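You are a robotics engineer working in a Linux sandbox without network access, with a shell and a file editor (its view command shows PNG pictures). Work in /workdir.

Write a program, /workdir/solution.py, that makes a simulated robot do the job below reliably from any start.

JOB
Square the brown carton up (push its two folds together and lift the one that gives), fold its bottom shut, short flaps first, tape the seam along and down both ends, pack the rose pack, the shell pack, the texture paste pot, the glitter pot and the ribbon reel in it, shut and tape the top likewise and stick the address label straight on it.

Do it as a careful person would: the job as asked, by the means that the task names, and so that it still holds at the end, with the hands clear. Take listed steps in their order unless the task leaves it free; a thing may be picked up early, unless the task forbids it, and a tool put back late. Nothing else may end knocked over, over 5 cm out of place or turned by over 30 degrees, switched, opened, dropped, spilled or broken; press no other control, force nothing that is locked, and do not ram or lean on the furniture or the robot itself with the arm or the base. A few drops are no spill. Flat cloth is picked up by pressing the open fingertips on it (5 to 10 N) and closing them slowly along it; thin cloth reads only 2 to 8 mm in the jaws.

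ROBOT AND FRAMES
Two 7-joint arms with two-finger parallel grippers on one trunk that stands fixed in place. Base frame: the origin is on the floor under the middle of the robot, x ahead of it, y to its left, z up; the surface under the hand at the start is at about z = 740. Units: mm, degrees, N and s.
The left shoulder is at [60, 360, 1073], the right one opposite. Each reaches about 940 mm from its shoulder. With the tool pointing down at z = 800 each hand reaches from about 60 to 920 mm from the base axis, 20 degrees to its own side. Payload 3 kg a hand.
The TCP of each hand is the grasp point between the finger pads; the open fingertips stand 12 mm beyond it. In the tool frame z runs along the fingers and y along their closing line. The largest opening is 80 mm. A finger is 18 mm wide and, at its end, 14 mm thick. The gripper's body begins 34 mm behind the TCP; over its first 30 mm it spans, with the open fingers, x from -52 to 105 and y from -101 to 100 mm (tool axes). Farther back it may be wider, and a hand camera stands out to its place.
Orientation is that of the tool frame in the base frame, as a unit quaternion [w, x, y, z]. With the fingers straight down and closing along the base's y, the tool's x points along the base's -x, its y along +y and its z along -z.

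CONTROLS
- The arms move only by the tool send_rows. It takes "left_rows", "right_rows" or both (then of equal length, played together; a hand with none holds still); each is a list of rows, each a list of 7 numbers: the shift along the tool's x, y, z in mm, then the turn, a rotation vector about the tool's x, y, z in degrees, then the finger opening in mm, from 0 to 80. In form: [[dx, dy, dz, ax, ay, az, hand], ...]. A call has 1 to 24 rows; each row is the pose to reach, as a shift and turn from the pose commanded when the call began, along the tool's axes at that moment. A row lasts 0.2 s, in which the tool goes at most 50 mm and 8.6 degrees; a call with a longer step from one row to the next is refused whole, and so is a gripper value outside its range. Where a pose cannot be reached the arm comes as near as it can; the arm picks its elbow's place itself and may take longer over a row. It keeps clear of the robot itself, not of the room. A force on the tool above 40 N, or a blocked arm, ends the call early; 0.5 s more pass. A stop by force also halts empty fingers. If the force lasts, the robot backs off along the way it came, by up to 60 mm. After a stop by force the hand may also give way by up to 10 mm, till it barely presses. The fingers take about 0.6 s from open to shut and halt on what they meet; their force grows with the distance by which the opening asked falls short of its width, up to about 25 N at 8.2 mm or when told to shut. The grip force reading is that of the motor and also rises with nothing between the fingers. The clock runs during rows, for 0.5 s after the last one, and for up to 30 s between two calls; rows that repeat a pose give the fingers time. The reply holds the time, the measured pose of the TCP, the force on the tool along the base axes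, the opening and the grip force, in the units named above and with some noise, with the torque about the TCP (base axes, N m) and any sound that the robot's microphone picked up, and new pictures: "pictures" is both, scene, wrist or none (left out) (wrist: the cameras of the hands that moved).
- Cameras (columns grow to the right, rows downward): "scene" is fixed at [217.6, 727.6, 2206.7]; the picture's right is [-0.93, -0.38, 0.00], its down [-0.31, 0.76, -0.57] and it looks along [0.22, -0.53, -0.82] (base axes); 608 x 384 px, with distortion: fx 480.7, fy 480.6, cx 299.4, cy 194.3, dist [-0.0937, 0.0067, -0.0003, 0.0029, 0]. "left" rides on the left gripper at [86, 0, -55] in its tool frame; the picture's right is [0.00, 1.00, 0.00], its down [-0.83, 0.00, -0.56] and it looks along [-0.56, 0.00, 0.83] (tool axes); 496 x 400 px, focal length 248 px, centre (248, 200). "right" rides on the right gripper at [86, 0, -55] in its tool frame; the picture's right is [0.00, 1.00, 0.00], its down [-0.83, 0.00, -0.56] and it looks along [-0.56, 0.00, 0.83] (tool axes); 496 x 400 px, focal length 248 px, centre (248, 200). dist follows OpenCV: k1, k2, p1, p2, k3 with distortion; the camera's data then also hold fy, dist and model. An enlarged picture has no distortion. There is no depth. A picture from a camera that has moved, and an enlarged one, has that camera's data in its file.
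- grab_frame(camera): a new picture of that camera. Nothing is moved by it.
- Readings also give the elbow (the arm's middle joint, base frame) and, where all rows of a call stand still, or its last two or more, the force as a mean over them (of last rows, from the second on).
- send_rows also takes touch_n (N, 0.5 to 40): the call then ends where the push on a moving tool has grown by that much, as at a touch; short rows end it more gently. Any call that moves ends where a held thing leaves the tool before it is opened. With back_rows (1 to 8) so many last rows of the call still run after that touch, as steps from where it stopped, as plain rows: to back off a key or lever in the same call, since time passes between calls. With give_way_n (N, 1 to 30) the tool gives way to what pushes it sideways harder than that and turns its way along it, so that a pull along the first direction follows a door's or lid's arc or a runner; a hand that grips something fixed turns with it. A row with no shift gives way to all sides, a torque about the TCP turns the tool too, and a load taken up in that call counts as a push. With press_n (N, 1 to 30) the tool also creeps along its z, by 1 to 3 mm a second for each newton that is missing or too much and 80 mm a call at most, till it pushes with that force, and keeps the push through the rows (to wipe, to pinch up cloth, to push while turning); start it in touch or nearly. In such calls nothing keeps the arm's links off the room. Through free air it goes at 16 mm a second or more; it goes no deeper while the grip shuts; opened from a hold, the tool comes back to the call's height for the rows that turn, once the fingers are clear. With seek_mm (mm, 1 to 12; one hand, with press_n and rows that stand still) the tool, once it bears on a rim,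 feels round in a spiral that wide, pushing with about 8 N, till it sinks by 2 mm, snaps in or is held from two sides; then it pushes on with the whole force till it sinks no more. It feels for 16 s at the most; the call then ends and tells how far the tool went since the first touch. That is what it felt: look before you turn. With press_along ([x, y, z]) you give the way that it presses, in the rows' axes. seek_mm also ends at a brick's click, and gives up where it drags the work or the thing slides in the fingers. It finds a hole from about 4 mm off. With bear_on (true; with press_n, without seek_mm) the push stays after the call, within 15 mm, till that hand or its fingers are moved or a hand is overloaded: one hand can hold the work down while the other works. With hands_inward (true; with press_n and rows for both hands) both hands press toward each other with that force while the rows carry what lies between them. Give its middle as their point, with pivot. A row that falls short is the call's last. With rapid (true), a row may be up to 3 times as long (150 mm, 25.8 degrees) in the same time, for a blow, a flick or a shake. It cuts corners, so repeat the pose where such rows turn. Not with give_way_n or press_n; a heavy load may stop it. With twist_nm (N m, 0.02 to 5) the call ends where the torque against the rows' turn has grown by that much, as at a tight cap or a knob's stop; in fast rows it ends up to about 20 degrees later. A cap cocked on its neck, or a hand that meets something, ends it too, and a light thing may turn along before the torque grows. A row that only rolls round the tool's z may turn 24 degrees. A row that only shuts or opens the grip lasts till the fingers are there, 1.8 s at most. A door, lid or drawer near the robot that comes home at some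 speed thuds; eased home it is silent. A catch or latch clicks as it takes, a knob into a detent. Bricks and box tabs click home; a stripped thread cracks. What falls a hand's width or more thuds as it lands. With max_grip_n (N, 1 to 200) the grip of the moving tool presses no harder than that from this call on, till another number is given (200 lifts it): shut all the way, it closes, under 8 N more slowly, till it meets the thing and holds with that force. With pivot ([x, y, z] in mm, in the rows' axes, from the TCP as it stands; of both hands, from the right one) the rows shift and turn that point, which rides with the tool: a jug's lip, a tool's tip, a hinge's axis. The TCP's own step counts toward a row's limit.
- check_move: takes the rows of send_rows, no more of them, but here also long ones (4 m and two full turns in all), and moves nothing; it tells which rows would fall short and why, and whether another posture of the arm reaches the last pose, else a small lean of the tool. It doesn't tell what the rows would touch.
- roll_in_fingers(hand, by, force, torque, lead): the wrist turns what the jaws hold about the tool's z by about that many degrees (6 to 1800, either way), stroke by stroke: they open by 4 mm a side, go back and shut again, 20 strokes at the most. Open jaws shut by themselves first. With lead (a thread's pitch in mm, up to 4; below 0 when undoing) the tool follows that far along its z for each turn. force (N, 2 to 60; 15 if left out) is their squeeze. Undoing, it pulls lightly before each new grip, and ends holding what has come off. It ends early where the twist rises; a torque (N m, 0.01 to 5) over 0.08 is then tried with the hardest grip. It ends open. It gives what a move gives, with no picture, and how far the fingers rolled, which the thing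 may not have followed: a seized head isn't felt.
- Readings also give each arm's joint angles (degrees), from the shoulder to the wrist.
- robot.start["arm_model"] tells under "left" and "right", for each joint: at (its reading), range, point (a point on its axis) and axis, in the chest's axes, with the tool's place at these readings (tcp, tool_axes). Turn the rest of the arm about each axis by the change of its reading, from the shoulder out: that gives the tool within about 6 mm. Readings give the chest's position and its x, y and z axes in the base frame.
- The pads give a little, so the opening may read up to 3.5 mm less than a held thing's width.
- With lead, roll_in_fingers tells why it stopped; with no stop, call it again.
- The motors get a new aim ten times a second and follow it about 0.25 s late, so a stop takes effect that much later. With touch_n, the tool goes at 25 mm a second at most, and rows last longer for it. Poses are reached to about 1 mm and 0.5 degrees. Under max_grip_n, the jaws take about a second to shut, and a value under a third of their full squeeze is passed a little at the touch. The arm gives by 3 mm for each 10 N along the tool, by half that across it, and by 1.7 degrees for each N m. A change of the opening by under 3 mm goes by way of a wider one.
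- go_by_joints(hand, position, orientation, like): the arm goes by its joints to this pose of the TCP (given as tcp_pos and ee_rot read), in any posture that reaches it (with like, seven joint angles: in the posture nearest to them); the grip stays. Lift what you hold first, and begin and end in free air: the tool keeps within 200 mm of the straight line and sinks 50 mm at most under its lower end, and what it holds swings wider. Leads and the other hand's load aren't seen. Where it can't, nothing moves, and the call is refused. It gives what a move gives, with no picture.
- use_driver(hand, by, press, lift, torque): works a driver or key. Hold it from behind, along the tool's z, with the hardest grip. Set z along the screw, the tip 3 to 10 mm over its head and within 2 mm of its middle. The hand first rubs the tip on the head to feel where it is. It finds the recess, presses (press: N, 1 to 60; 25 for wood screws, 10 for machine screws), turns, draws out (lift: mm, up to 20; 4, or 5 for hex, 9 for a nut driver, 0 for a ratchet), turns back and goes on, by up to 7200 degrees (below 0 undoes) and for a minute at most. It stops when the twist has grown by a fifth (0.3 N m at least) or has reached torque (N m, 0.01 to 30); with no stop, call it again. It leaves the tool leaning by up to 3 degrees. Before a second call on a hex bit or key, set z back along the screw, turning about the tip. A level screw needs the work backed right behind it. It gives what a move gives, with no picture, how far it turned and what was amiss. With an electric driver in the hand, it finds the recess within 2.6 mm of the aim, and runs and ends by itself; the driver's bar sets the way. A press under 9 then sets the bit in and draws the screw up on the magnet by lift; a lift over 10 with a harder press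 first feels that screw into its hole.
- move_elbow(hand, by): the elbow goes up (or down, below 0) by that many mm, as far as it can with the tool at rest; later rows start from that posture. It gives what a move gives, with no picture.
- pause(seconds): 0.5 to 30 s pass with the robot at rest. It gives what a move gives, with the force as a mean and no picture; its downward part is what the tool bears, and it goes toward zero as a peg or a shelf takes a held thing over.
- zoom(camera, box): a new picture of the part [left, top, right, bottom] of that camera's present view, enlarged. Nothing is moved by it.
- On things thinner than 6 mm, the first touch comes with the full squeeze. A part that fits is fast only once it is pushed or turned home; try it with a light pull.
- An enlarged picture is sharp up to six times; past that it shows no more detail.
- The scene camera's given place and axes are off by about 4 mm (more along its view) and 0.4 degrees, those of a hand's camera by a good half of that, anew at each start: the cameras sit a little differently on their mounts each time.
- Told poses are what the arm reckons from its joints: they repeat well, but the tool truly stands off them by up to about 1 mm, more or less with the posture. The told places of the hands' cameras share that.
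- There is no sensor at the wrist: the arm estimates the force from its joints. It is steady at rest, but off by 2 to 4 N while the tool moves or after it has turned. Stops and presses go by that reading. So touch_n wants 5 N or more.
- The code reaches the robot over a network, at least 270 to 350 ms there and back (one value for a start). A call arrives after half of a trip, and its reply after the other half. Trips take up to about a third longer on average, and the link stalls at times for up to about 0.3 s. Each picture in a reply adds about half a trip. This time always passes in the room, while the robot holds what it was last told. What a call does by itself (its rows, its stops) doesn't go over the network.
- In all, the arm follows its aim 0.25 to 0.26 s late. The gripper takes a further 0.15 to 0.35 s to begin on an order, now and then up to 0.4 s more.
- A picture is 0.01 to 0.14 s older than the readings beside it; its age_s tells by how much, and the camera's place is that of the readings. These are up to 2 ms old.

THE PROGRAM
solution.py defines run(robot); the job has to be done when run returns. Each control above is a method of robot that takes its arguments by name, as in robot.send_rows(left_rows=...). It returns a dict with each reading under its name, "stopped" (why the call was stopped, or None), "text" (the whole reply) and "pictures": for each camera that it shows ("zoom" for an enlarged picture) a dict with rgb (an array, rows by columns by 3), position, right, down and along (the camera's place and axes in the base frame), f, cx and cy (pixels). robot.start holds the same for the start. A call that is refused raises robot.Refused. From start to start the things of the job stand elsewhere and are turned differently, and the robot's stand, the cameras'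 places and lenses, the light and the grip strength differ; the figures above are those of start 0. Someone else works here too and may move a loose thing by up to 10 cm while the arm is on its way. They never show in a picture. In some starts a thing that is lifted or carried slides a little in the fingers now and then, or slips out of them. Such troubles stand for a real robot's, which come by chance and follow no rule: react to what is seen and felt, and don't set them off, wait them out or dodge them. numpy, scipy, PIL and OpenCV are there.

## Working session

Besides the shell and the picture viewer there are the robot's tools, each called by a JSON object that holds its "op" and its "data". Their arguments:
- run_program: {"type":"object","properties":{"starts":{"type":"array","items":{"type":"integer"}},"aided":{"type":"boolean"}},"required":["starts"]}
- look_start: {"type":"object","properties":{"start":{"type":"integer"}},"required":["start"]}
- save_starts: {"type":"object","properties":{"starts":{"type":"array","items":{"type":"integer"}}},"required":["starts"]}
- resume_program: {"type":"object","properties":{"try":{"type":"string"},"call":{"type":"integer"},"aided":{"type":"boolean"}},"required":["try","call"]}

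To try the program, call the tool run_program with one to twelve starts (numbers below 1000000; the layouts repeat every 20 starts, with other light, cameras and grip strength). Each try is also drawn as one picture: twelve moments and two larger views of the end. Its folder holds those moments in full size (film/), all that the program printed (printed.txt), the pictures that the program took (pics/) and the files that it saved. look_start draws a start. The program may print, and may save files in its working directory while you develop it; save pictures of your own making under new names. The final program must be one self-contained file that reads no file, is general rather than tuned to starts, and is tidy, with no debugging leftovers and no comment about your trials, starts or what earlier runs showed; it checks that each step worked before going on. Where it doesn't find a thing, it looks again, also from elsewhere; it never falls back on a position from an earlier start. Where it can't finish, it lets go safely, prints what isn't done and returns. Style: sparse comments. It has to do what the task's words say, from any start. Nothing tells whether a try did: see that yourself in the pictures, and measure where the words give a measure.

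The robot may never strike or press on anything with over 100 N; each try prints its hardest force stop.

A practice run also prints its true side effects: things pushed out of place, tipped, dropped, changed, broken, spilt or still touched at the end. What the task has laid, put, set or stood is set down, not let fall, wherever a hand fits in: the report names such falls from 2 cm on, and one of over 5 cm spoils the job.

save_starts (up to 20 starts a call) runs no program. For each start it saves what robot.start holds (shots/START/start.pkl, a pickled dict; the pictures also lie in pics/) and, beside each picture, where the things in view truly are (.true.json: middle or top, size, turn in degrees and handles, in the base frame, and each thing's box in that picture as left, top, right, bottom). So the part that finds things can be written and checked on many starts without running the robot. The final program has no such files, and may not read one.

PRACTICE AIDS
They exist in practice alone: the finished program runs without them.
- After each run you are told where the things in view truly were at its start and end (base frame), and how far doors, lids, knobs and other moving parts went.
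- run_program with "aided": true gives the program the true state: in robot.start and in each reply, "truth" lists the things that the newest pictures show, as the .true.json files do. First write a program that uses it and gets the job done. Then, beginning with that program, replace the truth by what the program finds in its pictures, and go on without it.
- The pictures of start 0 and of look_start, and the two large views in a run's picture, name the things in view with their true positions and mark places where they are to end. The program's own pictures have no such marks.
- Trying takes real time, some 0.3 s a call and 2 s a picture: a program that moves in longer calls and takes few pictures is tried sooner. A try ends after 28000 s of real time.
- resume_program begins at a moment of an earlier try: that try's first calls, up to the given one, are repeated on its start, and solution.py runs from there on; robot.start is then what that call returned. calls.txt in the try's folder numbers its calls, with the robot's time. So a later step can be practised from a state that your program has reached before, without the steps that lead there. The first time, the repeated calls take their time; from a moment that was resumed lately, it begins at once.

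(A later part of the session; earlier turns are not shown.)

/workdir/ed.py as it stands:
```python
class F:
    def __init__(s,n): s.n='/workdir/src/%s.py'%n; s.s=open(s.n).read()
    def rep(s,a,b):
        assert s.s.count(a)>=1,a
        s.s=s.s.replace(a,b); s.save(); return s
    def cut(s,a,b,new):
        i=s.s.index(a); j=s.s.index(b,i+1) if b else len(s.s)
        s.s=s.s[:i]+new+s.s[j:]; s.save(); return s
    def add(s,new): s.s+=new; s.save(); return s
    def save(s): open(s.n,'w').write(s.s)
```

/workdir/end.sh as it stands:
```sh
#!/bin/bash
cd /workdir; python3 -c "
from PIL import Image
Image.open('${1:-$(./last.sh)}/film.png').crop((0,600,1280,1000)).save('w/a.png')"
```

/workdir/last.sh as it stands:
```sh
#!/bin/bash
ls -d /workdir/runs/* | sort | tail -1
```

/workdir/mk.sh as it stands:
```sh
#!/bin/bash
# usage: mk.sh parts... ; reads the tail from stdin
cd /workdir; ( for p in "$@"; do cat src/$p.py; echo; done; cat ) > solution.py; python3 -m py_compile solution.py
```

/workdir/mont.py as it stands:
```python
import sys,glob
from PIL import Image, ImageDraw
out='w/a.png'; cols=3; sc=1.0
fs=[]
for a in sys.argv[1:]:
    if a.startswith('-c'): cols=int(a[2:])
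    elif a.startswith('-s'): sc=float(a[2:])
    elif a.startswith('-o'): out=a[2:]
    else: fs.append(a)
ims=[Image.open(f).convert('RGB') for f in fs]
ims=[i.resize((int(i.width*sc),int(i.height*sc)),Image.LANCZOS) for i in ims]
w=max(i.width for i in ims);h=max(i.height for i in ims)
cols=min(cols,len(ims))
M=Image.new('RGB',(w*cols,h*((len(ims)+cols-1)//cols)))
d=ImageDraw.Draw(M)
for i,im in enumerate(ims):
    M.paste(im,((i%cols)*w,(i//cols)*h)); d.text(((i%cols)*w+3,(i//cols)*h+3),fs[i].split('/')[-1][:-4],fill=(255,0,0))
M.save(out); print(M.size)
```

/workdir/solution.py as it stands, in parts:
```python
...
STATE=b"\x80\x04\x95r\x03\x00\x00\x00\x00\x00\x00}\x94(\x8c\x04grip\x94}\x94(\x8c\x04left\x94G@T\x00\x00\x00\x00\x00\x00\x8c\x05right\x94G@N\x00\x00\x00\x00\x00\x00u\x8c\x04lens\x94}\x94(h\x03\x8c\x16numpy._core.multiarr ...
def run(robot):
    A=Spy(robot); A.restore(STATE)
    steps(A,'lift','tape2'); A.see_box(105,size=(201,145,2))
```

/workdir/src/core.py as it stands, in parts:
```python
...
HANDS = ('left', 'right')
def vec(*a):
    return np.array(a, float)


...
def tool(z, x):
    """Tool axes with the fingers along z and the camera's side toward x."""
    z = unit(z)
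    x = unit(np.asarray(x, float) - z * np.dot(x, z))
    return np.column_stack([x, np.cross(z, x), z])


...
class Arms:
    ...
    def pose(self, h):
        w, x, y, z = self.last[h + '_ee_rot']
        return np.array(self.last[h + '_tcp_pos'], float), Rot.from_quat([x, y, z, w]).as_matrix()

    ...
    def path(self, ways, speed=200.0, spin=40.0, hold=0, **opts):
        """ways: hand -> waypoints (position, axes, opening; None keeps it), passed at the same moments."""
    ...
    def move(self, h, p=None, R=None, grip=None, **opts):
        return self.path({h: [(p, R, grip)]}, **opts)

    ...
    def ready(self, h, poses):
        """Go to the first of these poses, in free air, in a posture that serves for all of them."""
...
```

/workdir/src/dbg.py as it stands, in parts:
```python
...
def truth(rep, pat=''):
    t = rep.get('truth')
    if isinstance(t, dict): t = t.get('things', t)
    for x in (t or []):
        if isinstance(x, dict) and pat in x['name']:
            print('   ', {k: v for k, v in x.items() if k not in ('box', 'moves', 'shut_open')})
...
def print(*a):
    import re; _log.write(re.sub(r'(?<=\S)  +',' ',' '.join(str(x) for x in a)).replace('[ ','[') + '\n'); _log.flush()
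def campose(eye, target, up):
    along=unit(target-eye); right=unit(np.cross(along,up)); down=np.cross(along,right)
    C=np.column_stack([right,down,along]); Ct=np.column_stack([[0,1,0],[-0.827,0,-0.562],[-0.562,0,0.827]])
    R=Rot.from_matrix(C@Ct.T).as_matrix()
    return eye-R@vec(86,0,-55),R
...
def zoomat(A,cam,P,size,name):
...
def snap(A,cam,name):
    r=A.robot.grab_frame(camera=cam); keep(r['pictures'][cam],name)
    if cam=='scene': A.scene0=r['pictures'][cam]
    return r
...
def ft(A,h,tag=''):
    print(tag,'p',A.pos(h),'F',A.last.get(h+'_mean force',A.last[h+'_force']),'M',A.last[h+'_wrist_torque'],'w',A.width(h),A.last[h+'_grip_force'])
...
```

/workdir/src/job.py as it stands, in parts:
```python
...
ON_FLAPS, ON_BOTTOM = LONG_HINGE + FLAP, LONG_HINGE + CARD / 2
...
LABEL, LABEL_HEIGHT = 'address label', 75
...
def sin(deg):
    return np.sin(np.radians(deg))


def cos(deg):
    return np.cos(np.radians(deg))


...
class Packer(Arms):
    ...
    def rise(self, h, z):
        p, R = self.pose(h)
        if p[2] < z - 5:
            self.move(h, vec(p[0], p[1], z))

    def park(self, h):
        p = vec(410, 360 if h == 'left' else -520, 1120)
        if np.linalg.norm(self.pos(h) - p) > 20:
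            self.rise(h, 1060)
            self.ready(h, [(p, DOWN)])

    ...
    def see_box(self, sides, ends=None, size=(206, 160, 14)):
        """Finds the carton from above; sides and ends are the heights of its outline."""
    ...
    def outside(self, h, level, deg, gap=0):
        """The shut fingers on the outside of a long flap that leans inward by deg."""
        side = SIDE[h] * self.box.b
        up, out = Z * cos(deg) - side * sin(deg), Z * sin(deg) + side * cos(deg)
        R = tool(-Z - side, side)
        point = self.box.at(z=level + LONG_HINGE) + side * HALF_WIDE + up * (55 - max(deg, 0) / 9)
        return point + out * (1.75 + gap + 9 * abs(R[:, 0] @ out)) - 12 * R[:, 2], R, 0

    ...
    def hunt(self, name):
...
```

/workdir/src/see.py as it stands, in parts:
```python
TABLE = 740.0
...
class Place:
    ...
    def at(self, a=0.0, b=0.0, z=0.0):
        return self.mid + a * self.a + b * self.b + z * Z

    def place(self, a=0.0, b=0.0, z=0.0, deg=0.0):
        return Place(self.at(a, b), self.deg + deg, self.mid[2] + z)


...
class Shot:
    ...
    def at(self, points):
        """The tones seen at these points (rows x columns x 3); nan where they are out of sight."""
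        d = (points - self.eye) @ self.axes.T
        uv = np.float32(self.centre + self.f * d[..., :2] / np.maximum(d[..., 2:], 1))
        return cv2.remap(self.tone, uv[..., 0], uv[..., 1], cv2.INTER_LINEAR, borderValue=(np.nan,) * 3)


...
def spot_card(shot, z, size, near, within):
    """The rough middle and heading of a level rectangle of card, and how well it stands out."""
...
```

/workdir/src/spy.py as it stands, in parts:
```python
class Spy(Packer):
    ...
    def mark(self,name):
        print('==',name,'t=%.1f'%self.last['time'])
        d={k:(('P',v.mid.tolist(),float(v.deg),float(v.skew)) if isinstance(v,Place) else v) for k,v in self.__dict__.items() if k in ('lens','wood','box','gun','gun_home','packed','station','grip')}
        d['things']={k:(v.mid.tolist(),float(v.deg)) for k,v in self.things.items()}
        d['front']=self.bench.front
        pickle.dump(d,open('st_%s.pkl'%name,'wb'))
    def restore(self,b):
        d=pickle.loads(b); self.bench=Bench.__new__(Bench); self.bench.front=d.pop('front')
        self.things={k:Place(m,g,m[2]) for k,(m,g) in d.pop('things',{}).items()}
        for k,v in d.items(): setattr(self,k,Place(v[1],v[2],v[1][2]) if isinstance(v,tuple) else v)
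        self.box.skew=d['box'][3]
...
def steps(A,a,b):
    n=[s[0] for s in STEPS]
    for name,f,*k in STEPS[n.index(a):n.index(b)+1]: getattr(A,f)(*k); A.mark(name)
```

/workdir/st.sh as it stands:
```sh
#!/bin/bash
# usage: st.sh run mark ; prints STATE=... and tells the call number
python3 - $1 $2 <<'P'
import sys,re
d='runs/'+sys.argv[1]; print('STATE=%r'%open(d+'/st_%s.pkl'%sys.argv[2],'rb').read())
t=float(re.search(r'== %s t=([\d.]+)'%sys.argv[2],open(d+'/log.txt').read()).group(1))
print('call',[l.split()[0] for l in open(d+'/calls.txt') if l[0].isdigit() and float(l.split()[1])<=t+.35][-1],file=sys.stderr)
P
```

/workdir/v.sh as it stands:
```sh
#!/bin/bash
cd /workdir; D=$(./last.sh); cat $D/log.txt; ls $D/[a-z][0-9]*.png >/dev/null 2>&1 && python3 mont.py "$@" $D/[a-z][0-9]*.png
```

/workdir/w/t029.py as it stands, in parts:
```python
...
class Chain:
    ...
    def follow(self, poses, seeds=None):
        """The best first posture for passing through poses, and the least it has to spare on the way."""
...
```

View /workdir/w/a.png

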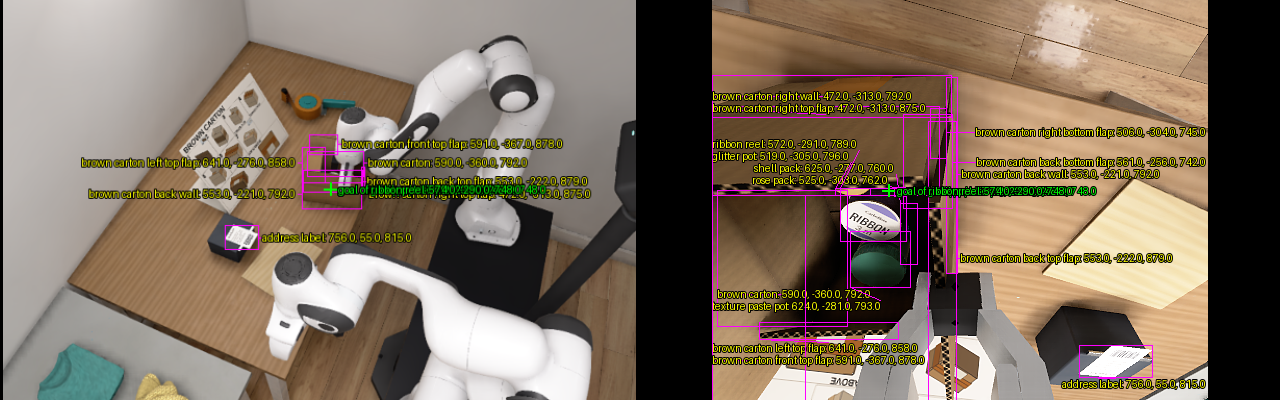

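```bash
cd /workdir && python3 - <<'E'
from ed import F
f=F('see')
f.rep("def spot_card(shot, z, size, near, within):","def spot_card(shot, z, size, near, within, headings):")
f.rep("for deg in range(0, 180, 3):","for deg in headings:")
f.rep("(343, 241), near, within)","(343, 241), near, within, range(0, 180, 3))")
f.cut("    score, mid, deg = spot_card(shot, TABLE + sides","    shift, lean, width, one",'''    outline = size[0] * (above - sides) / (above - np.mean(ends)), size[1]
    score, mid, deg = spot_card(shot, TABLE + sides, outline, near.mid, within, near.deg + np.arange(-45, 46, 3))
''')
f=F('job')
f.cut("        for top in (0,8,14,20,26):","        self.park('left')\n        self.see_box(ON_BOTTOM + ON_FLAPS",'''        self.path({h: [self.outside(h, ON_BOTTOM, deg) for deg in np.linspace(-52, 14, 7)] for h in HANDS}, speed=50, hold=1)
        self.path({h: [self.outside(h, ON_BOTTOM, -10, 40)] for h in HANDS}, speed=100)
''')
f.rep("size=(206, 160, 14)","size=(206, 152, 14)")
E
(./st.sh 040_start0 pack; cat <<'E'
def run(robot):
    A=Spy(robot); A.restore(STATE)
    steps(A,'lift','tape2'); A.see_box(105,size=(201,145,2))
    lab=A.hunt(LABEL); print(lab.mid,lab.deg); truth(A.rep,LABEL); A.mark('lab0')
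E
) | ./mk.sh core kin see dbg job spy
```

```text
call 297
```

{"op": "resume_program", "data": {"try": "040_start0", "call": 297, "aided": true}}

```text
start 0: the program ran to its end; ended at 865 s after 95 calls; force stops 0; side effects: shell pack was let fall 2 cm into its place; picture: runs/044_start0/film.png
truly, at the start (base frame, mm): brown carton middle [626.0, -282.0, 742.0], turned -112.0 degrees; rose pack middle [578.0, 126.0, 761.0], turned -101.0 degrees; brown carton inside top [585.0, -265.0, 813.0], turned -112.0 degrees; shell pack middle [556.0, 9.0, 759.0], turned -101.0 degrees; texture paste pot middle [670.0, 129.0, 766.0], turned -101.0 degrees; glitter pot middle [655.0, 51.0, 765.0], turned -101.0 degrees; ribbon reel middle [640.0, -28.0, 759.0], turned -101.0 degrees; address label middle [756.0, 55.0, 815.0], turned -91.0 degrees; order board middle [611.0, 59.0, 743.0], turned -101.0 degrees; brown carton back bottom flap middle [494.0, -379.0, 751.0], turned to 0.0 degrees (shut 90.0, open 0.0); brown carton back wall middle [574.0, -412.0, 751.0], turned to 178.0 degrees (shut 90.0, open 0.0); brown carton front bottom flap middle [546.0, -250.0, 742.0], turned to 0.0 degrees (shut 90.0, open 0.0); brown carton left bottom flap middle [561.0, -223.0, 748.0], turned to 0.0 degrees (shut 90.0, open 0.0); brown carton back top flap middle [654.0, -444.0, 751.0], turned to 0.0 degrees (shut 90.0, open 0.0); brown carton left wall middle [637.0, -254.0, 748.0], turned to 2.0 degrees (shut 90.0, open 0.0); label feeder middle [794.0, 54.0, 777.0], turned -91.0 degrees
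truly, at the end (base frame, mm): brown carton middle [573.0, -337.0, 792.0], turned -167.0 degrees; address label middle [756.0, 55.0, 815.0], turned -91.0 degrees; label feeder middle [794.0, 54.0, 777.0], turned -91.0 degrees; order board middle [611.0, 59.0, 743.0], turned -101.0 degrees; brown carton right top flap middle [489.0, -282.0, 839.0], turned to 89.7 degrees (shut 90.0, open 0.0); brown carton front top flap middle [565.0, -302.0, 843.0], turned to 89.9 degrees (shut 90.0, open 0.0); brown carton left top flap middle [618.0, -253.0, 839.0], turned to 89.7 degrees (shut 90.0, open 0.0); brown carton back top flap middle [543.0, -233.0, 843.0], turned to 90.0 degrees (shut 90.0, open 0.0); brown carton left wall middle [653.0, -244.0, 792.0], turned to 87.7 degrees (shut 90.0, open 0.0); brown carton back wall middle [534.0, -198.0, 792.0], turned to 92.3 degrees (shut 90.0, open 0.0); brown carton right wall middle [455.0, -291.0, 792.0], turned to 87.7 degrees (shut 90.0, open 0.0)
truly, parts that move: brown carton back bottom flap turns from 90 (shut) to 0 (open) degrees: 0 at the start, 0 to 90 on the way, 90 at the end; brown carton back wall turns from 90 (shut) to 0 (open) degrees: 178 at the start, 92.3 to 178 on the way, 92.3 at the end; brown carton front bottom flap turns from 90 (shut) to 0 (open) degrees: 0 at the start, 0 to 90 on the way, 90 at the end; brown carton left bottom flap turns from 90 (shut) to 0 (open) degrees: 0 at the start, 0 to 89.7 on the way, 89.7 at the end; brown carton back top flap turns from 90 (shut) to 0 (open) degrees: 0 at the start, -51.1 to 90 on the way, 90 at the end; brown carton left wall turns from 90 (shut) to 0 (open) degrees: 2 at the start, 2 to 87.7 on the way, 87.7 at the end; brown carton right top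 flap turns from 90 (shut) to 0 (open) degrees: 0.2 at the start, 0.2 to 109.1 on the way, 89.7 at the end; brown carton left top flap turns from 90 (shut) to 0 (open) degrees: 0 at the start, -0.5 to 110.5 on the way, 89.7 at the end
```

```bash
cd /workdir && ./v.sh; ./end.sh
```

```text
     box score 0.63 edges 0.78 1.38 size 207 255
     p1 true [557. -265. 792.] az -169 up -1.00 th 88 lb=90 kt=-51 ft=-51 ERR [-0.4 -1.2] 0.3 skew 2.0
     box score 1.04 edges 1.56 1.48 size 206 159
     p2 true [556. -266. 792.] az -168 up -1.00 th 88 lb=90 kt=-5 ft=-5 ERR [-1.1 -1.9] 0.4 skew 2.0
== lift t=676.9
edge p [668.7 -277.9 921.9] F [-2.1, -0.7, 7.0] M [0.35, -0.33, 0.06] w 0.0 17.4
     box score 0.91 edges 1.55 1.19 size 206 159
     p3 true [558. -266. 792.] az -168 up -1.00 th 88 lb=90 kt=-5 lt=57 ft=-5 ERR [-0.7 -1.9] 0.1 skew 2.5
edge p [464. -325.1 921.7] F [-1.3, -0.4, 7.8] M [0.3, -0.47, 0.16] w 0.0 17.6
     box score 0.91 edges 1.53 1.11 size 206 160
     p4 true [555. -266. 792.] az -168 up -1.00 th 88 lb=90 kt=-5 lt=57 rt=56 ft=-5 ERR [-0. -1.5] 0.0 skew 2.5
pin p [548.5 -233.8 846.4] F [1.8, -0.5, 4.3] M [0.22, 0.27, 0.09] w 80.0 0.1
      true [554. -266. 792.] az -168 up -1.00 th 88 kb=90 lb=90 rb=90 kt=-5 lt=98 rt=97 ft=-5 
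push p [563.6 -301.3 865.9] F [1.0, 1.4, 5.5] M [0.29, -0.23, 0.05] w 0.0 19.2
      true [554. -266. 792.] az -168 up -1.00 th 88 kb=90 lb=90 fb=90 kt=-5 lt=98 rt=97 ft=81 
held p [484.3 -282.9 858.1] F [1.4, 4.8, 10.0] M [-0.24, 0.1, -0.21] w 59.5 0.0
     box score 0.80 edges 0.99 0.56 size 201 144
     p5 true [553. -268. 792.] az -167 up -1.00 th 88 kt=90 lt=90 rt=90 ft=90 ERR [-0.4 -1.3] 0.1 skew 2.5
== fold2 t=753.4
    roll [130 0 0] [3.6 -2.1 -2.6] 0
    roll [123 0 0] [4.1 -2.4 -3.1] 0
    roll [111. 0. 0.] [7.8 -1.5 -2.7] 0
   note: heard: snap, rip
    roll [111. 48. 0.] [7.4 -0.9 -2.3] 0
    roll [96 78 30] [4.2 -2. -4.5] 0
    roll [96. 66.7 30. ] [-2. 0.8 3.3] 0
    roll [55. 66.7 30. ] [-0.4 1.3 3.2] 0
    roll [5. 66.6 35. ] [-0.6 0.9 2.4] 0
    roll [-45. 66.3 40. ] [-0.3 1.8 0.9] 0
    roll [-98. 65.5 45. ] [-0. 1.7 0.8] 0
    roll [-108.5 60.2 55. ] [-9. -1.7 2.7] 0
    roll [-121. 46.7 58. ] [-0.6 1.8 -5. ] 0
    roll [-111. 46.7 58. ] [-5.4 -0.3 -4.1] 0
    roll [-110.5 36.7 58. ] [-5. -0.3 -3.9] 0
    roll [-109.8 26.7 58. ] [-5.2 0.5 -4.5] 0
    roll [-109.1 16.7 58. ] [-5.1 -0.3 -4.5] 0
   note: heard: snap, rip
    roll [-108.5 6.7 58. ] [-5. -0.1 -4. ] 0
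    roll [-107.7 -3.3 58. ] [-4.6 0.3 -4.3] 0
    roll [-108.7 -3.3 48. ] [-2.8 0. -4.8] 0
   note: heard: snap
    roll [-108.7 -3.3 43. ] [-5.3 -1.5 -2.5] 0
    roll [-145 130 30] [-0.6 0.6 -4.1] 0
== tape2 t=854.6
     box score 0.93 edges 1.01 0.88 size 202 144
     p7 true [554. -267. 792.] az -167 up -1.00 th 88 kt=90 lt=90 rt=90 ft=90 ERR [-0.8 -1.4] 0.2 skew 2.0
[757.5 51.6 815. ] -1.8476104736328125
    {'name': 'address label', 'centre': [756.0, 55.0, 815.0], 'size': [60.0, 90.0, 0.0], 'yaw': -91.0, 'tilt': 0, 'foot_top_z': [814.0, 816.0]}
== lab0 t=864.6
```

View /workdir/w/a.png

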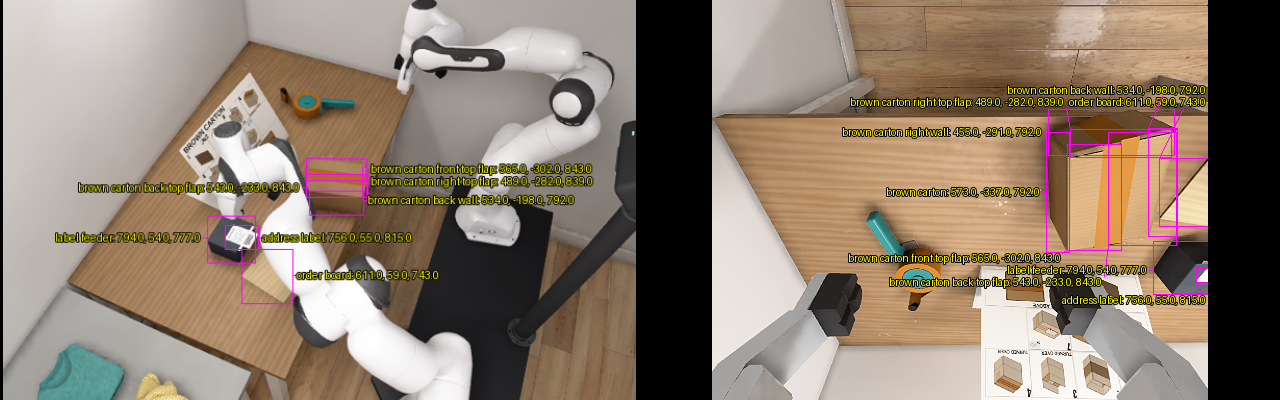

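```bash
cd /workdir && (./st.sh 044_start0 lab0; cat <<'E'
def view(A,h,eye,target,size,name):
    best=max(((A.chain[h].follow([(p+100*Z,R),(p,R)])[1],i,p,R) for i,(p,R) in enumerate([campose(eye,target,u) for u in (Z,-Z,X,-X)]) if R[2,2]<0.1))
    _,_,p,R=best
    A.rise(h,1020); A.ready(h,[(vec(p[0],p[1],max(1020,p[2])),R),(p,R)]); A.move(h,p,R); return zoomat(A,h,target,size,name)
def run(robot):
    A=Spy(robot); A.restore(STATE); box=A.box; lab=A.things[LABEL]
    A.park('left')
    view(A,'right',box.at(220,-30,290),box.at(103,0,55),130,'z0')
    view(A,'right',box.at(-240,-30,260),box.at(-103,0,55),130,'z1')
    view(A,'right',lab.at(-90,-260,170),lab.at(-30),130,'z2')
    def pinch(pl,a,z,pitch,w=None):
        R=tool(pl.a*cos(pitch)-Z*sin(pitch),pl.b)
        return pl.at(a,0,z)-12*R[:,2],R,w
    goal=box.place(0,35,105); h='left'
    P=[pinch(lab,-70,200,35),pinch(lab,-70,0,35),pinch(lab,-29,0,35),pinch(lab,-50,120,45),pinch(goal,-29,100,50),pinch(goal,-29,10,50)]
    print(A.chain[h].follow(P)[1]); A.ready(h,P)
    A.move(h,*pinch(lab,-70,0,35,36)); A.move(h,*pinch(lab,-30,0,35),speed=40); ft(A,h,'in')
    def z(n,t=None,size=150): truth(zoomat(A,'right',lab.at(-30,0,10) if t is None else t,size,n),'label')
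    z('z3'); A.move(h,grip=0,hold=3); ft(A,h,'shut'); z('z4'); A.mark('pinched')
    for k,(a,zz) in enumerate(((-30,6),(-29,15),(-27,30),(-27,60),(-27,110))):
        A.move(h,*pinch(lab,a,zz,35),touch_n=10,hold=2); ft(A,h,'peel'); z('z%d'%(5+k),lab.at(-20,0,zz*0.7))
    A.mark('peeled'); snap(A,'left','z90'); snap(A,'scene','x')
E
) | ./mk.sh core kin see dbg job spy
```

```text
call 392
```

{"op": "resume_program", "data": {"try": "044_start0", "call": 392, "aided": true}}

```text
start 0: the program crashed; ended at 901 s after 18 calls; force stops 1, the hardest at 40 N; side effects: ck label is still touched; shell pack was let fall 2 cm into its place; picture: runs/045_start0/film.png
truly, at the start (base frame, mm): brown carton middle [626.0, -282.0, 742.0], turned -112.0 degrees; rose pack middle [578.0, 126.0, 761.0], turned -101.0 degrees; brown carton inside top [585.0, -265.0, 813.0], turned -112.0 degrees; shell pack middle [556.0, 9.0, 759.0], turned -101.0 degrees; texture paste pot middle [670.0, 129.0, 766.0], turned -101.0 degrees; glitter pot middle [655.0, 51.0, 765.0], turned -101.0 degrees; ribbon reel middle [640.0, -28.0, 759.0], turned -101.0 degrees; address label middle [756.0, 55.0, 815.0], turned -91.0 degrees; order board middle [611.0, 59.0, 743.0], turned -101.0 degrees; brown carton back bottom flap middle [494.0, -379.0, 751.0], turned to 0.0 degrees (shut 90.0, open 0.0); brown carton back wall middle [574.0, -412.0, 751.0], turned to 178.0 degrees (shut 90.0, open 0.0); brown carton front bottom flap middle [546.0, -250.0, 742.0], turned to 0.0 degrees (shut 90.0, open 0.0); brown carton left bottom flap middle [561.0, -223.0, 748.0], turned to 0.0 degrees (shut 90.0, open 0.0); brown carton back top flap middle [654.0,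 -444.0, 751.0], turned to 0.0 degrees (shut 90.0, open 0.0); brown carton left wall middle [637.0, -254.0, 748.0], turned to 2.0 degrees (shut 90.0, open 0.0); label feeder middle [794.0, 54.0, 777.0], turned -91.0 degrees
truly, at the end (base frame, mm): address label middle [759.0, 54.0, 824.0], turned -91.0 degrees; label feeder middle [794.0, 54.0, 777.0], turned -91.0 degrees; brown carton left top flap middle [618.0, -253.0, 839.0], turned to 89.7 degrees (shut 90.0, open 0.0); order board middle [611.0, 59.0, 743.0], turned -101.0 degrees; brown carton left wall middle [653.0, -244.0, 792.0], turned to 87.7 degrees (shut 90.0, open 0.0); brown carton back top flap middle [543.0, -233.0, 843.0], turned to 90.0 degrees (shut 90.0, open 0.0); brown carton back wall middle [534.0, -198.0, 792.0], turned to 92.3 degrees (shut 90.0, open 0.0); brown carton front top flap middle [565.0, -302.0, 843.0], turned to 89.9 degrees (shut 90.0, open 0.0); brown carton right top flap middle [489.0, -282.0, 839.0], turned to 89.7 degrees (shut 90.0, open 0.0); carton leaflet middle [939.0, -261.0, 873.0], turned -95.0 degrees
truly, parts that move: brown carton back bottom flap turns from 90 (shut) to 0 (open) degrees: 0 at the start, 0 to 90 on the way, 90 at the end; brown carton back wall turns from 90 (shut) to 0 (open) degrees: 178 at the start, 92.3 to 178 on the way, 92.3 at the end; brown carton front bottom flap turns from 90 (shut) to 0 (open) degrees: 0 at the start, 0 to 90 on the way, 90 at the end; brown carton left bottom flap turns from 90 (shut) to 0 (open) degrees: 0 at the start, 0 to 89.7 on the way, 89.7 at the end; brown carton back top flap turns from 90 (shut) to 0 (open) degrees: 0 at the start, -51.1 to 90 on the way, 90 at the end; brown carton left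 wall turns from 90 (shut) to 0 (open) degrees: 2 at the start, 2 to 87.7 on the way, 87.7 at the end; brown carton right top flap turns from 90 (shut) to 0 (open) degrees: 0.2 at the start, 0.2 to 109.1 on the way, 89.7 at the end; brown carton left top flap turns from 90 (shut) to 0 (open) degrees: 0 at the start, -0.5 to 110.5 on the way, 89.7 at the end
Traceback (most recent call last):
  File "solution.py", line 1153, in run
    z('z3'); A.move(h,grip=0,hold=3); ft(A,h,'shut'); z('z4'); A.mark('pinched')
             ~~~~~~^^^^^^^^^^^^^^^^^
  File "solution.py", line 113, in move
    return self.path({h: [(p, R, grip)]}, **opts)
           ~~~~~~~~~^^^^^^^^^^^^^^^^^^^^^^^^^^^^^
  File "solution.py", line 110, in path
    return self.play(tracks, **opts)
           ~~~~~~~~~^^^^^^^^^^^^^^^^
  File "solution.py", line 84, in play
    if why and 'limit' in why: raise Stuck(why)
                               ^^^^^^^^^^^^^^^^
<run_path>.Stuck: stopped in row 1 (left hand): the force on the tool passed its limit at 40 N (the readings are from after the stop); the commanded pose is now the measured one
```

```bash
cd /workdir && ./v.sh -c 4 -s 0.62 | sed "s/'size'[^]]*], //; s/'//g" | awk '!s[$0]++'
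```

```text
27.097662366498376
in p [717.4 52.2 821.7] F [1.0, 0.2, -1.1] M [-0.08, -0.26, -0.26] w 36.1 0.1
    {name: address label, centre: [756.0, 55.0, 815.0], yaw: -91.0, tilt: 0, foot_top_z: [814.0, 816.0]}
    {name: label feeder, centre: [794.0, 54.0, 777.0], yaw: -91.0, tilt: 0, foot_top_z: [740.0, 815.0]}
   note: stopped in row 1 (left hand): the force on the tool passed its limit at 40 N (the readings are from after the stop); the commanded pose is now the measured oneTraceback (most recent call last):
  File "/workdir/mont.py", line 6, in <module>
    if a.startswith('-c'): cols=int(a[2:])
                                ~~~^^^^^^^
ValueError: invalid literal for int() with base 10: ''
```

View /workdir/w/a.png

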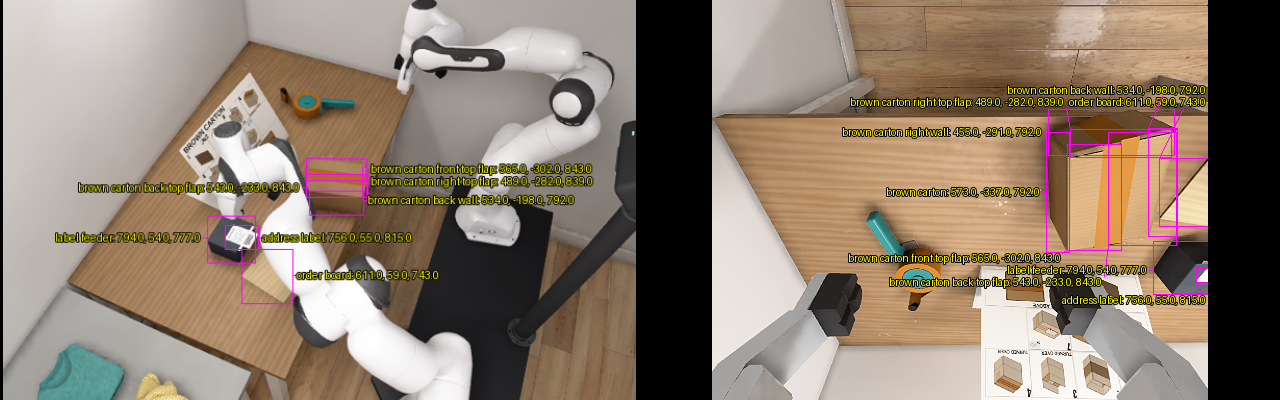

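```bash
cd /workdir && ./end.sh && cp w/a.png w/b.png && ./v.sh -c4 -s0.645 >/dev/null; python3 -c "
from PIL import Image
a,b=Image.open('w/a.png'),Image.open('w/b.png'); c=Image.new('RGB',(1280,a.height+400)); c.paste(a); c.paste(b,(0,a.height)); c.save('w/a.png')"
```

```text
(no output)
```

View /workdir/w/a.png

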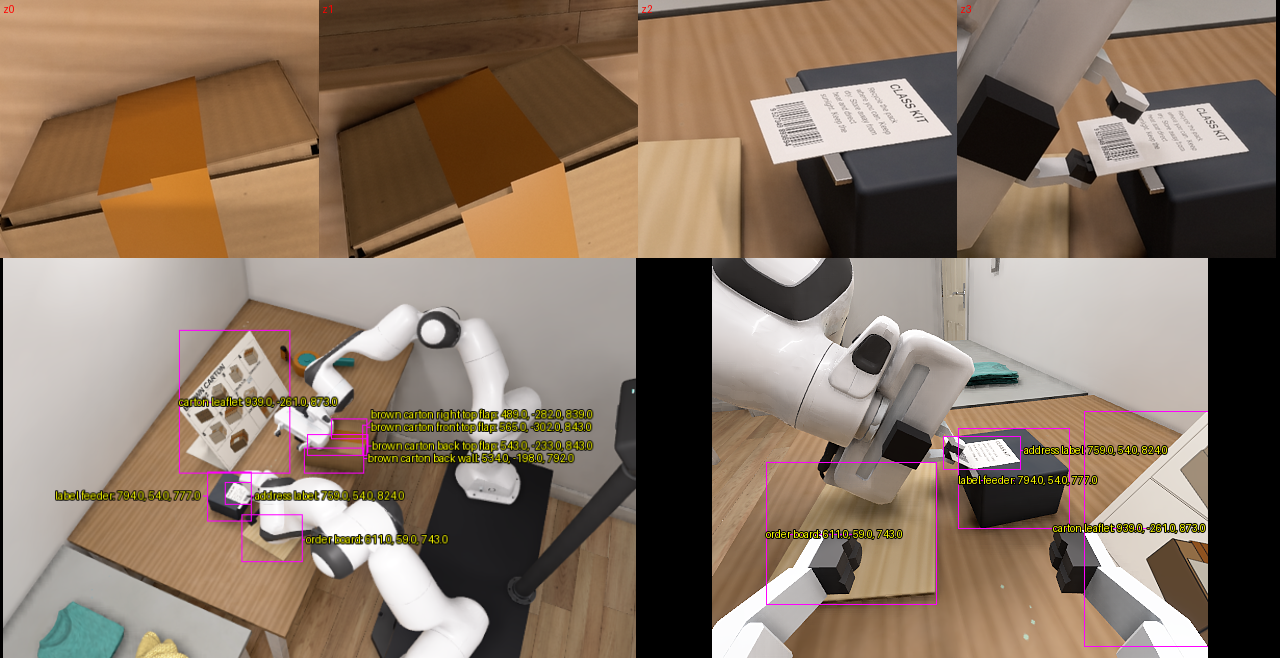

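```bash
cd /workdir && tail -4 runs/045_start0/calls.txt; cat > w/view.py <<'E'
def view(A,h,eye,target,size,name):
    best=max(((A.chain[h].follow([(p+100*Z,R),(p,R)])[1],i,p,R) for i,(p,R) in enumerate([campose(eye,target,u) for u in (Z,-Z,X,-X)]) if R[2,2]<0.1))
    _,_,p,R=best
    A.rise(h,1020); A.ready(h,[(vec(p[0],p[1],max(1020,p[2])),R),(p,R)]); A.move(h,p,R); return zoomat(A,h,target,size,name)
E
(./st.sh 044_start0 lab0; cat w/view.py; cat <<'E'
def run(robot):
    A=Spy(robot); A.restore(STATE); box=A.box; lab=A.things[LABEL]; A.grip['left']=36
    def pinch(pl,a,z,pitch,w=None):
        R=tool(pl.a*cos(pitch)-Z*sin(pitch),pl.b)
        return pl.at(a,0,z)-12*R[:,2],R,w
    h='left'
    def z(n,t=None,size=90): truth(zoomat(A,'right',lab.at(-10,0,10) if t is None else t,size,n),'address')
    view(A,'right',lab.at(-10,-250,75),lab.at(-10),130,'x2')
    A.move(h,*pinch(lab,-28,13,35,20),speed=20,hold=3); ft(A,h,'lift'); z('z0')
    A.move(h,*pinch(lab,-28,6,35,12),speed=20,hold=3); ft(A,h,'lift'); z('z1')
    A.move(h,grip=5,hold=3); ft(A,h,'5')
    A.move(h,grip=0,hold=5,give_way_n=4); A.aim[h]=A.pose(h); ft(A,h,'shut'); z('z2'); A.mark('pinched')
    for k,(a,zz) in enumerate(((-26,12),(-23,22),(-18,35),(-12,50),(-12,80),(-12,120))):
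        A.move(h,*pinch(lab,a,zz,35),give_way_n=5,speed=20,hold=2); A.aim[h]=A.pose(h); ft(A,h,'peel'); z('z%d'%(3+k),lab.at(0,0,zz*0.7),110)
    A.mark('peeled'); snap(A,'left','z90')
E
) | ./mk.sh core kin see dbg job spy
```

```text
407 896.8 s send_rows
408 898.6 s send_rows
409 898.9 s zoom
410 900.8 s send_rowscall 392
```

{"op": "resume_program", "data": {"try": "045_start0", "call": 409, "aided": true}}

```text
start 0: the program crashed; ended at 906 s after 3 calls; force stops 1, the hardest at 40 N; side effects: shell pack was let fall 2 cm into its place; picture: runs/046_start0/film.png
truly, at the start (base frame, mm): brown carton middle [626.0, -282.0, 742.0], turned -112.0 degrees; rose pack middle [578.0, 126.0, 761.0], turned -101.0 degrees; brown carton inside top [585.0, -265.0, 813.0], turned -112.0 degrees; shell pack middle [556.0, 9.0, 759.0], turned -101.0 degrees; texture paste pot middle [670.0, 129.0, 766.0], turned -101.0 degrees; glitter pot middle [655.0, 51.0, 765.0], turned -101.0 degrees; ribbon reel middle [640.0, -28.0, 759.0], turned -101.0 degrees; address label middle [756.0, 55.0, 815.0], turned -91.0 degrees; order board middle [611.0, 59.0, 743.0], turned -101.0 degrees; brown carton back bottom flap middle [494.0, -379.0, 751.0], turned to 0.0 degrees (shut 90.0, open 0.0); brown carton back wall middle [574.0, -412.0, 751.0], turned to 178.0 degrees (shut 90.0, open 0.0); brown carton front bottom flap middle [546.0, -250.0, 742.0], turned to 0.0 degrees (shut 90.0, open 0.0); brown carton left bottom flap middle [561.0, -223.0, 748.0], turned to 0.0 degrees (shut 90.0, open 0.0); brown carton back top flap middle [654.0, -444.0, 751.0], turned to 0.0 degrees (shut 90.0, open 0.0); brown carton left wall middle [637.0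, -254.0, 748.0], turned to 2.0 degrees (shut 90.0, open 0.0); label feeder middle [794.0, 54.0, 777.0], turned -91.0 degrees
truly, at the end (base frame, mm): address label middle [756.0, 55.0, 815.0], turned -91.0 degrees; label feeder middle [794.0, 54.0, 777.0], turned -91.0 degrees; order board middle [611.0, 59.0, 743.0], turned -101.0 degrees; brown carton left top flap middle [618.0, -254.0, 839.0], turned to 90.0 degrees (shut 90.0, open 0.0); brown carton left wall middle [652.0, -244.0, 792.0], turned to 87.7 degrees (shut 90.0, open 0.0); brown carton back top flap middle [542.0, -233.0, 843.0], turned to 90.3 degrees (shut 90.0, open 0.0); brown carton back wall middle [534.0, -199.0, 792.0], turned to 92.3 degrees (shut 90.0, open 0.0); brown carton front top flap middle [564.0, -302.0, 843.0], turned to 89.9 degrees (shut 90.0, open 0.0); brown carton right top flap middle [488.0, -282.0, 839.0], turned to 90.0 degrees (shut 90.0, open 0.0); carton leaflet middle [939.0, -261.0, 873.0], turned -95.0 degrees
truly, parts that move: brown carton back bottom flap turns from 90 (shut) to 0 (open) degrees: 0 at the start, 0 to 0 on the way, 0 at the end; brown carton back wall turns from 90 (shut) to 0 (open) degrees: 178 at the start, 92.3 to 178 on the way, 92.3 at the end; brown carton front bottom flap turns from 90 (shut) to 0 (open) degrees: 0 at the start, 0 to 0 on the way, 0 at the end; brown carton left bottom flap turns from 90 (shut) to 0 (open) degrees: 0 at the start, 0 to 0 on the way, 0 at the end; brown carton back top flap turns from 90 (shut) to 0 (open) degrees: 0 at the start, 0 to 90.3 on the way, 90.3 at the end; brown carton left wall turns from 90 (shut) to 0 (open) degrees: 2 at the start, 2 to 87.7 on the way, 87.7 at the end; brown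 carton right top flap turns from 90 (shut) to 0 (open) degrees: 89.7 at the start, 89.7 to 90 on the way, 90 at the end; brown carton left top flap turns from 90 (shut) to 0 (open) degrees: 89.7 at the start, 89.7 to 90 on the way, 90 at the end
Traceback (most recent call last):
  File "solution.py", line 1146, in run
    view(A,'right',lab.at(-10,-250,75),lab.at(-10),130,'x2')
    ~~~~^^^^^^^^^^^^^^^^^^^^^^^^^^^^^^^^^^^^^^^^^^^^^^^^^^^^
  File "solution.py", line 1138, in view
    A.rise(h,1020); A.ready(h,[(vec(p[0],p[1],max(1020,p[2])),R),(p,R)]); A.move(h,p,R); return zoomat(A,h,target,size,name)
                                                                          ~~~~~~^^^^^^^
  File "solution.py", line 113, in move
    return self.path({h: [(p, R, grip)]}, **opts)
           ~~~~~~~~~^^^^^^^^^^^^^^^^^^^^^^^^^^^^^
  File "solution.py", line 110, in path
    return self.play(tracks, **opts)
           ~~~~~~~~~^^^^^^^^^^^^^^^^
  File "solution.py", line 84, in play
    if why and 'limit' in why: raise Stuck(why)
                               ^^^^^^^^^^^^^^^^
<run_path>.Stuck: stopped in row 4 (right hand): the force on the tool passed its limit at 40 N (the readings are from after the stop); the commanded pose is now the measured one
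```

```bash
cd /workdir && ./v.sh -c4 -s0.62 | sed "s/'size'[^]]*], //; s/'//g" | awk '!s[$0]++'
```

```text
   note: stopped in row 4 (right hand): the force on the tool passed its limit at 40 N (the readings are from after the stop); the commanded pose is now the measured one
```

View /workdir/w/a.png

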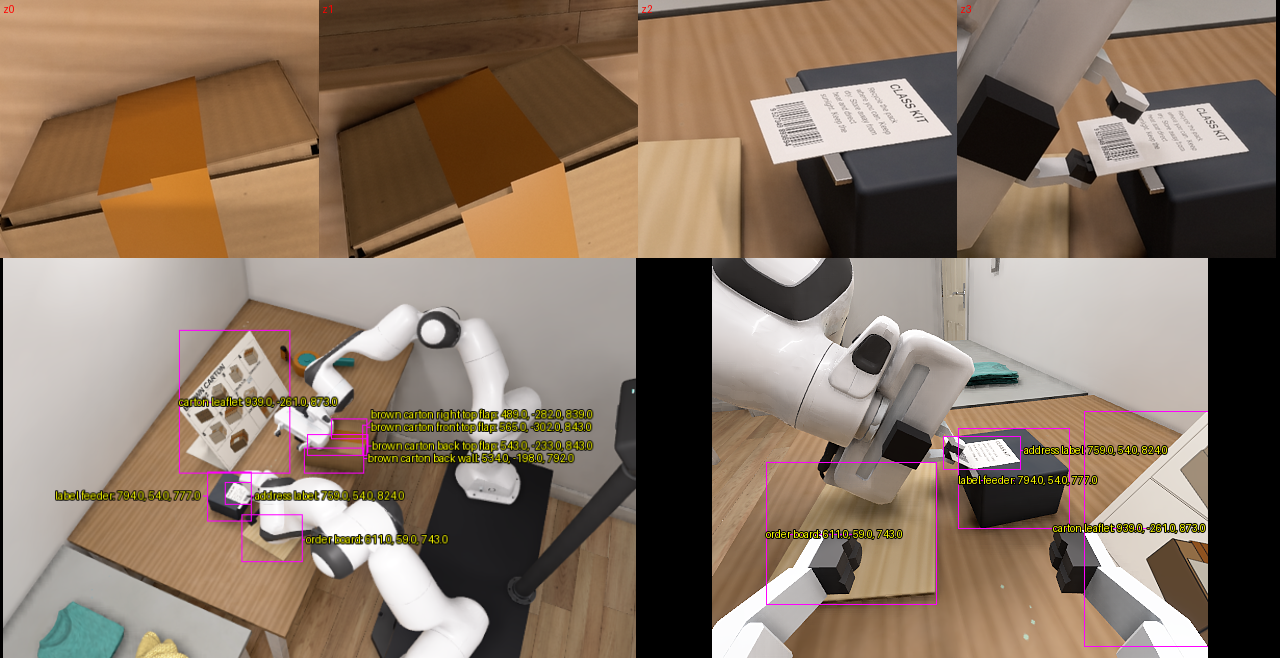

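```bash
cd /workdir && sed -i "/view(A,'right',lab.at(-10,-250,75)/d" solution.py && rm w/a.png
```

```text
(no output)
```

{"op": "resume_program", "data": {"try": "045_start0", "call": 409, "aided": true}}

```text
start 0: the program ran to its end; ended at 928 s after 20 calls; force stops 0; side effects: ck label is still touched; shell pack was let fall 2 cm into its place; picture: runs/047_start0/film.png
truly, at the start (base frame, mm): brown carton middle [626.0, -282.0, 742.0], turned -112.0 degrees; rose pack middle [578.0, 126.0, 761.0], turned -101.0 degrees; brown carton inside top [585.0, -265.0, 813.0], turned -112.0 degrees; shell pack middle [556.0, 9.0, 759.0], turned -101.0 degrees; texture paste pot middle [670.0, 129.0, 766.0], turned -101.0 degrees; glitter pot middle [655.0, 51.0, 765.0], turned -101.0 degrees; ribbon reel middle [640.0, -28.0, 759.0], turned -101.0 degrees; address label middle [756.0, 55.0, 815.0], turned -91.0 degrees; order board middle [611.0, 59.0, 743.0], turned -101.0 degrees; brown carton back bottom flap middle [494.0, -379.0, 751.0], turned to 0.0 degrees (shut 90.0, open 0.0); brown carton back wall middle [574.0, -412.0, 751.0], turned to 178.0 degrees (shut 90.0, open 0.0); brown carton front bottom flap middle [546.0, -250.0, 742.0], turned to 0.0 degrees (shut 90.0, open 0.0); brown carton left bottom flap middle [561.0, -223.0, 748.0], turned to 0.0 degrees (shut 90.0, open 0.0); brown carton back top flap middle [654.0, -444.0, 751.0], turned to 0.0 degrees (shut 90.0, open 0.0); brown carton left wall middle [637.0, -254.0, 748.0], turned to 2.0 degrees (shut 90.0, open 0.0); label feeder middle [794.0, 54.0, 777.0], turned -91.0 degrees
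truly, at the end (base frame, mm): address label middle [766.0, 54.0, 918.0], turned -91.0 degrees; brown carton back top flap middle [543.0, -233.0, 843.0], turned to 90.0 degrees (shut 90.0, open 0.0); label feeder middle [794.0, 54.0, 777.0], turned -91.0 degrees; brown carton back wall middle [534.0, -198.0, 792.0], turned to 92.3 degrees (shut 90.0, open 0.0); brown carton front top flap middle [565.0, -302.0, 843.0], turned to 89.9 degrees (shut 90.0, open 0.0); brown carton right top flap middle [489.0, -282.0, 839.0], turned to 89.7 degrees (shut 90.0, open 0.0); order board middle [611.0, 59.0, 743.0], turned -101.0 degrees; carton leaflet middle [939.0, -261.0, 873.0], turned -95.0 degrees
truly, parts that move: brown carton back bottom flap turns from 90 (shut) to 0 (open) degrees: 0 at the start, 0 to 0 on the way, 0 at the end; brown carton back wall turns from 90 (shut) to 0 (open) degrees: 178 at the start, 92.3 to 178 on the way, 92.3 at the end; brown carton front bottom flap turns from 90 (shut) to 0 (open) degrees: 0 at the start, 0 to 0 on the way, 0 at the end; brown carton left bottom flap turns from 90 (shut) to 0 (open) degrees: 0 at the start, 0 to 0 on the way, 0 at the end; brown carton back top flap turns from 90 (shut) to 0 (open) degrees: 0 at the start, 0 to 90 on the way, 90 at the end; brown carton left wall turns from 90 (shut) to 0 (open) degrees: 2 at the start, 2 to 2 on the way, 2 at the end; brown carton front top flap turns from 90 (shut) to 0 (open) degrees: 89.9 at the start, 89.9 to 89.9 on the way, 89.9 at the end; brown carton right top flap turns from 90 (shut) to 0 (open) degrees: 89.7 at the start, 89.7 to 89.7 on the way, 89.7 at the end
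```

```bash
cd /workdir && ./v.sh -c4 -s0.62 | sed "s/'size'[^]]*], //; s/'//g" | awk '!s[$0]++'
```

```text
lift p [720.3 52.8 835. ] F [0.54, -0.9, -1.21] M [-0.12, -0.22, -0.15] w 20.2 0.1
    {name: address label, centre: [758.0, 55.0, 822.0], yaw: -91.0, tilt: 0, foot_top_z: [815.0, 829.0]}
lift p [720.3 52.7 827.4] F [0.15, -0.62, -1.69] M [-0.07, -0.22, 0.01] w 12.2 0.1
    {name: address label, centre: [757.0, 55.0, 821.0], yaw: -91.0, tilt: 0, foot_top_z: [815.0, 827.0]}
5 p [720.3 52.6 827.4] F [0.15, -0.2, -1.32] M [-0.11, -0.21, -0.02] w 4.3 0.1
shut p [720.1 53.8 827.8] F [-0.1, 1.15, 1.36] M [0.0, -0.24, -0.18] w 0.4 24.7
    {name: address label, centre: [758.0, 54.0, 824.0], yaw: -92.0, tilt: 0, foot_top_z: [815.0, 833.0]}
== pinched t=908.9
peel p [721.2 52. 833.7] F [1.62, -1.53, -0.68] M [0.11, 0.12, 0.08] w 0.4 24.6
    {name: address label, centre: [759.0, 53.0, 827.0], yaw: -92.0, tilt: 11, foot_top_z: [815.0, 839.0]}
peel p [724.7 52.8 844.1] F [0.51, 0.47, -0.87] M [-0.03, 0.02, -0.09] w 0.4 25.2
    {name: address label, centre: [762.0, 54.0, 832.0], yaw: -91.0, tilt: 21, foot_top_z: [815.0, 849.0]}
peel p [729.7 52.2 856.2] F [-1.17, -0.76, 0.26] M [0.05, -0.14, 0.08] w 0.4 24.3
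    {name: address label, centre: [765.0, 53.0, 838.0], yaw: -91.0, tilt: 30, foot_top_z: [815.0, 861.0]}
peel p [736. 52.2 872.5] F [0.74, 0.08, 0.09] M [-0.04, 0.02, 0.0] w 0.4 24.6
    {name: address label, centre: [767.0, 53.0, 848.0], yaw: -91.0, tilt: 41, foot_top_z: [819.0, 877.0]}
peel p [735.5 52.4 901.6] F [-0.32, 0.57, -0.32] M [-0.11, 0.04, -0.18] w 0.4 25.0
    {name: address label, centre: [766.0, 53.0, 877.0], yaw: -91.0, tilt: 41, foot_top_z: [848.0, 907.0]}
peel p [735.5 52.6 941.9] F [0.71, -0.89, 0.42] M [0.18, 0.01, 0.13] w 0.4 24.9
    {name: address label, centre: [766.0, 54.0, 918.0], yaw: -91.0, tilt: 41, foot_top_z: [889.0, 947.0]}
== peeled t=926.7
(1228, 744)
```

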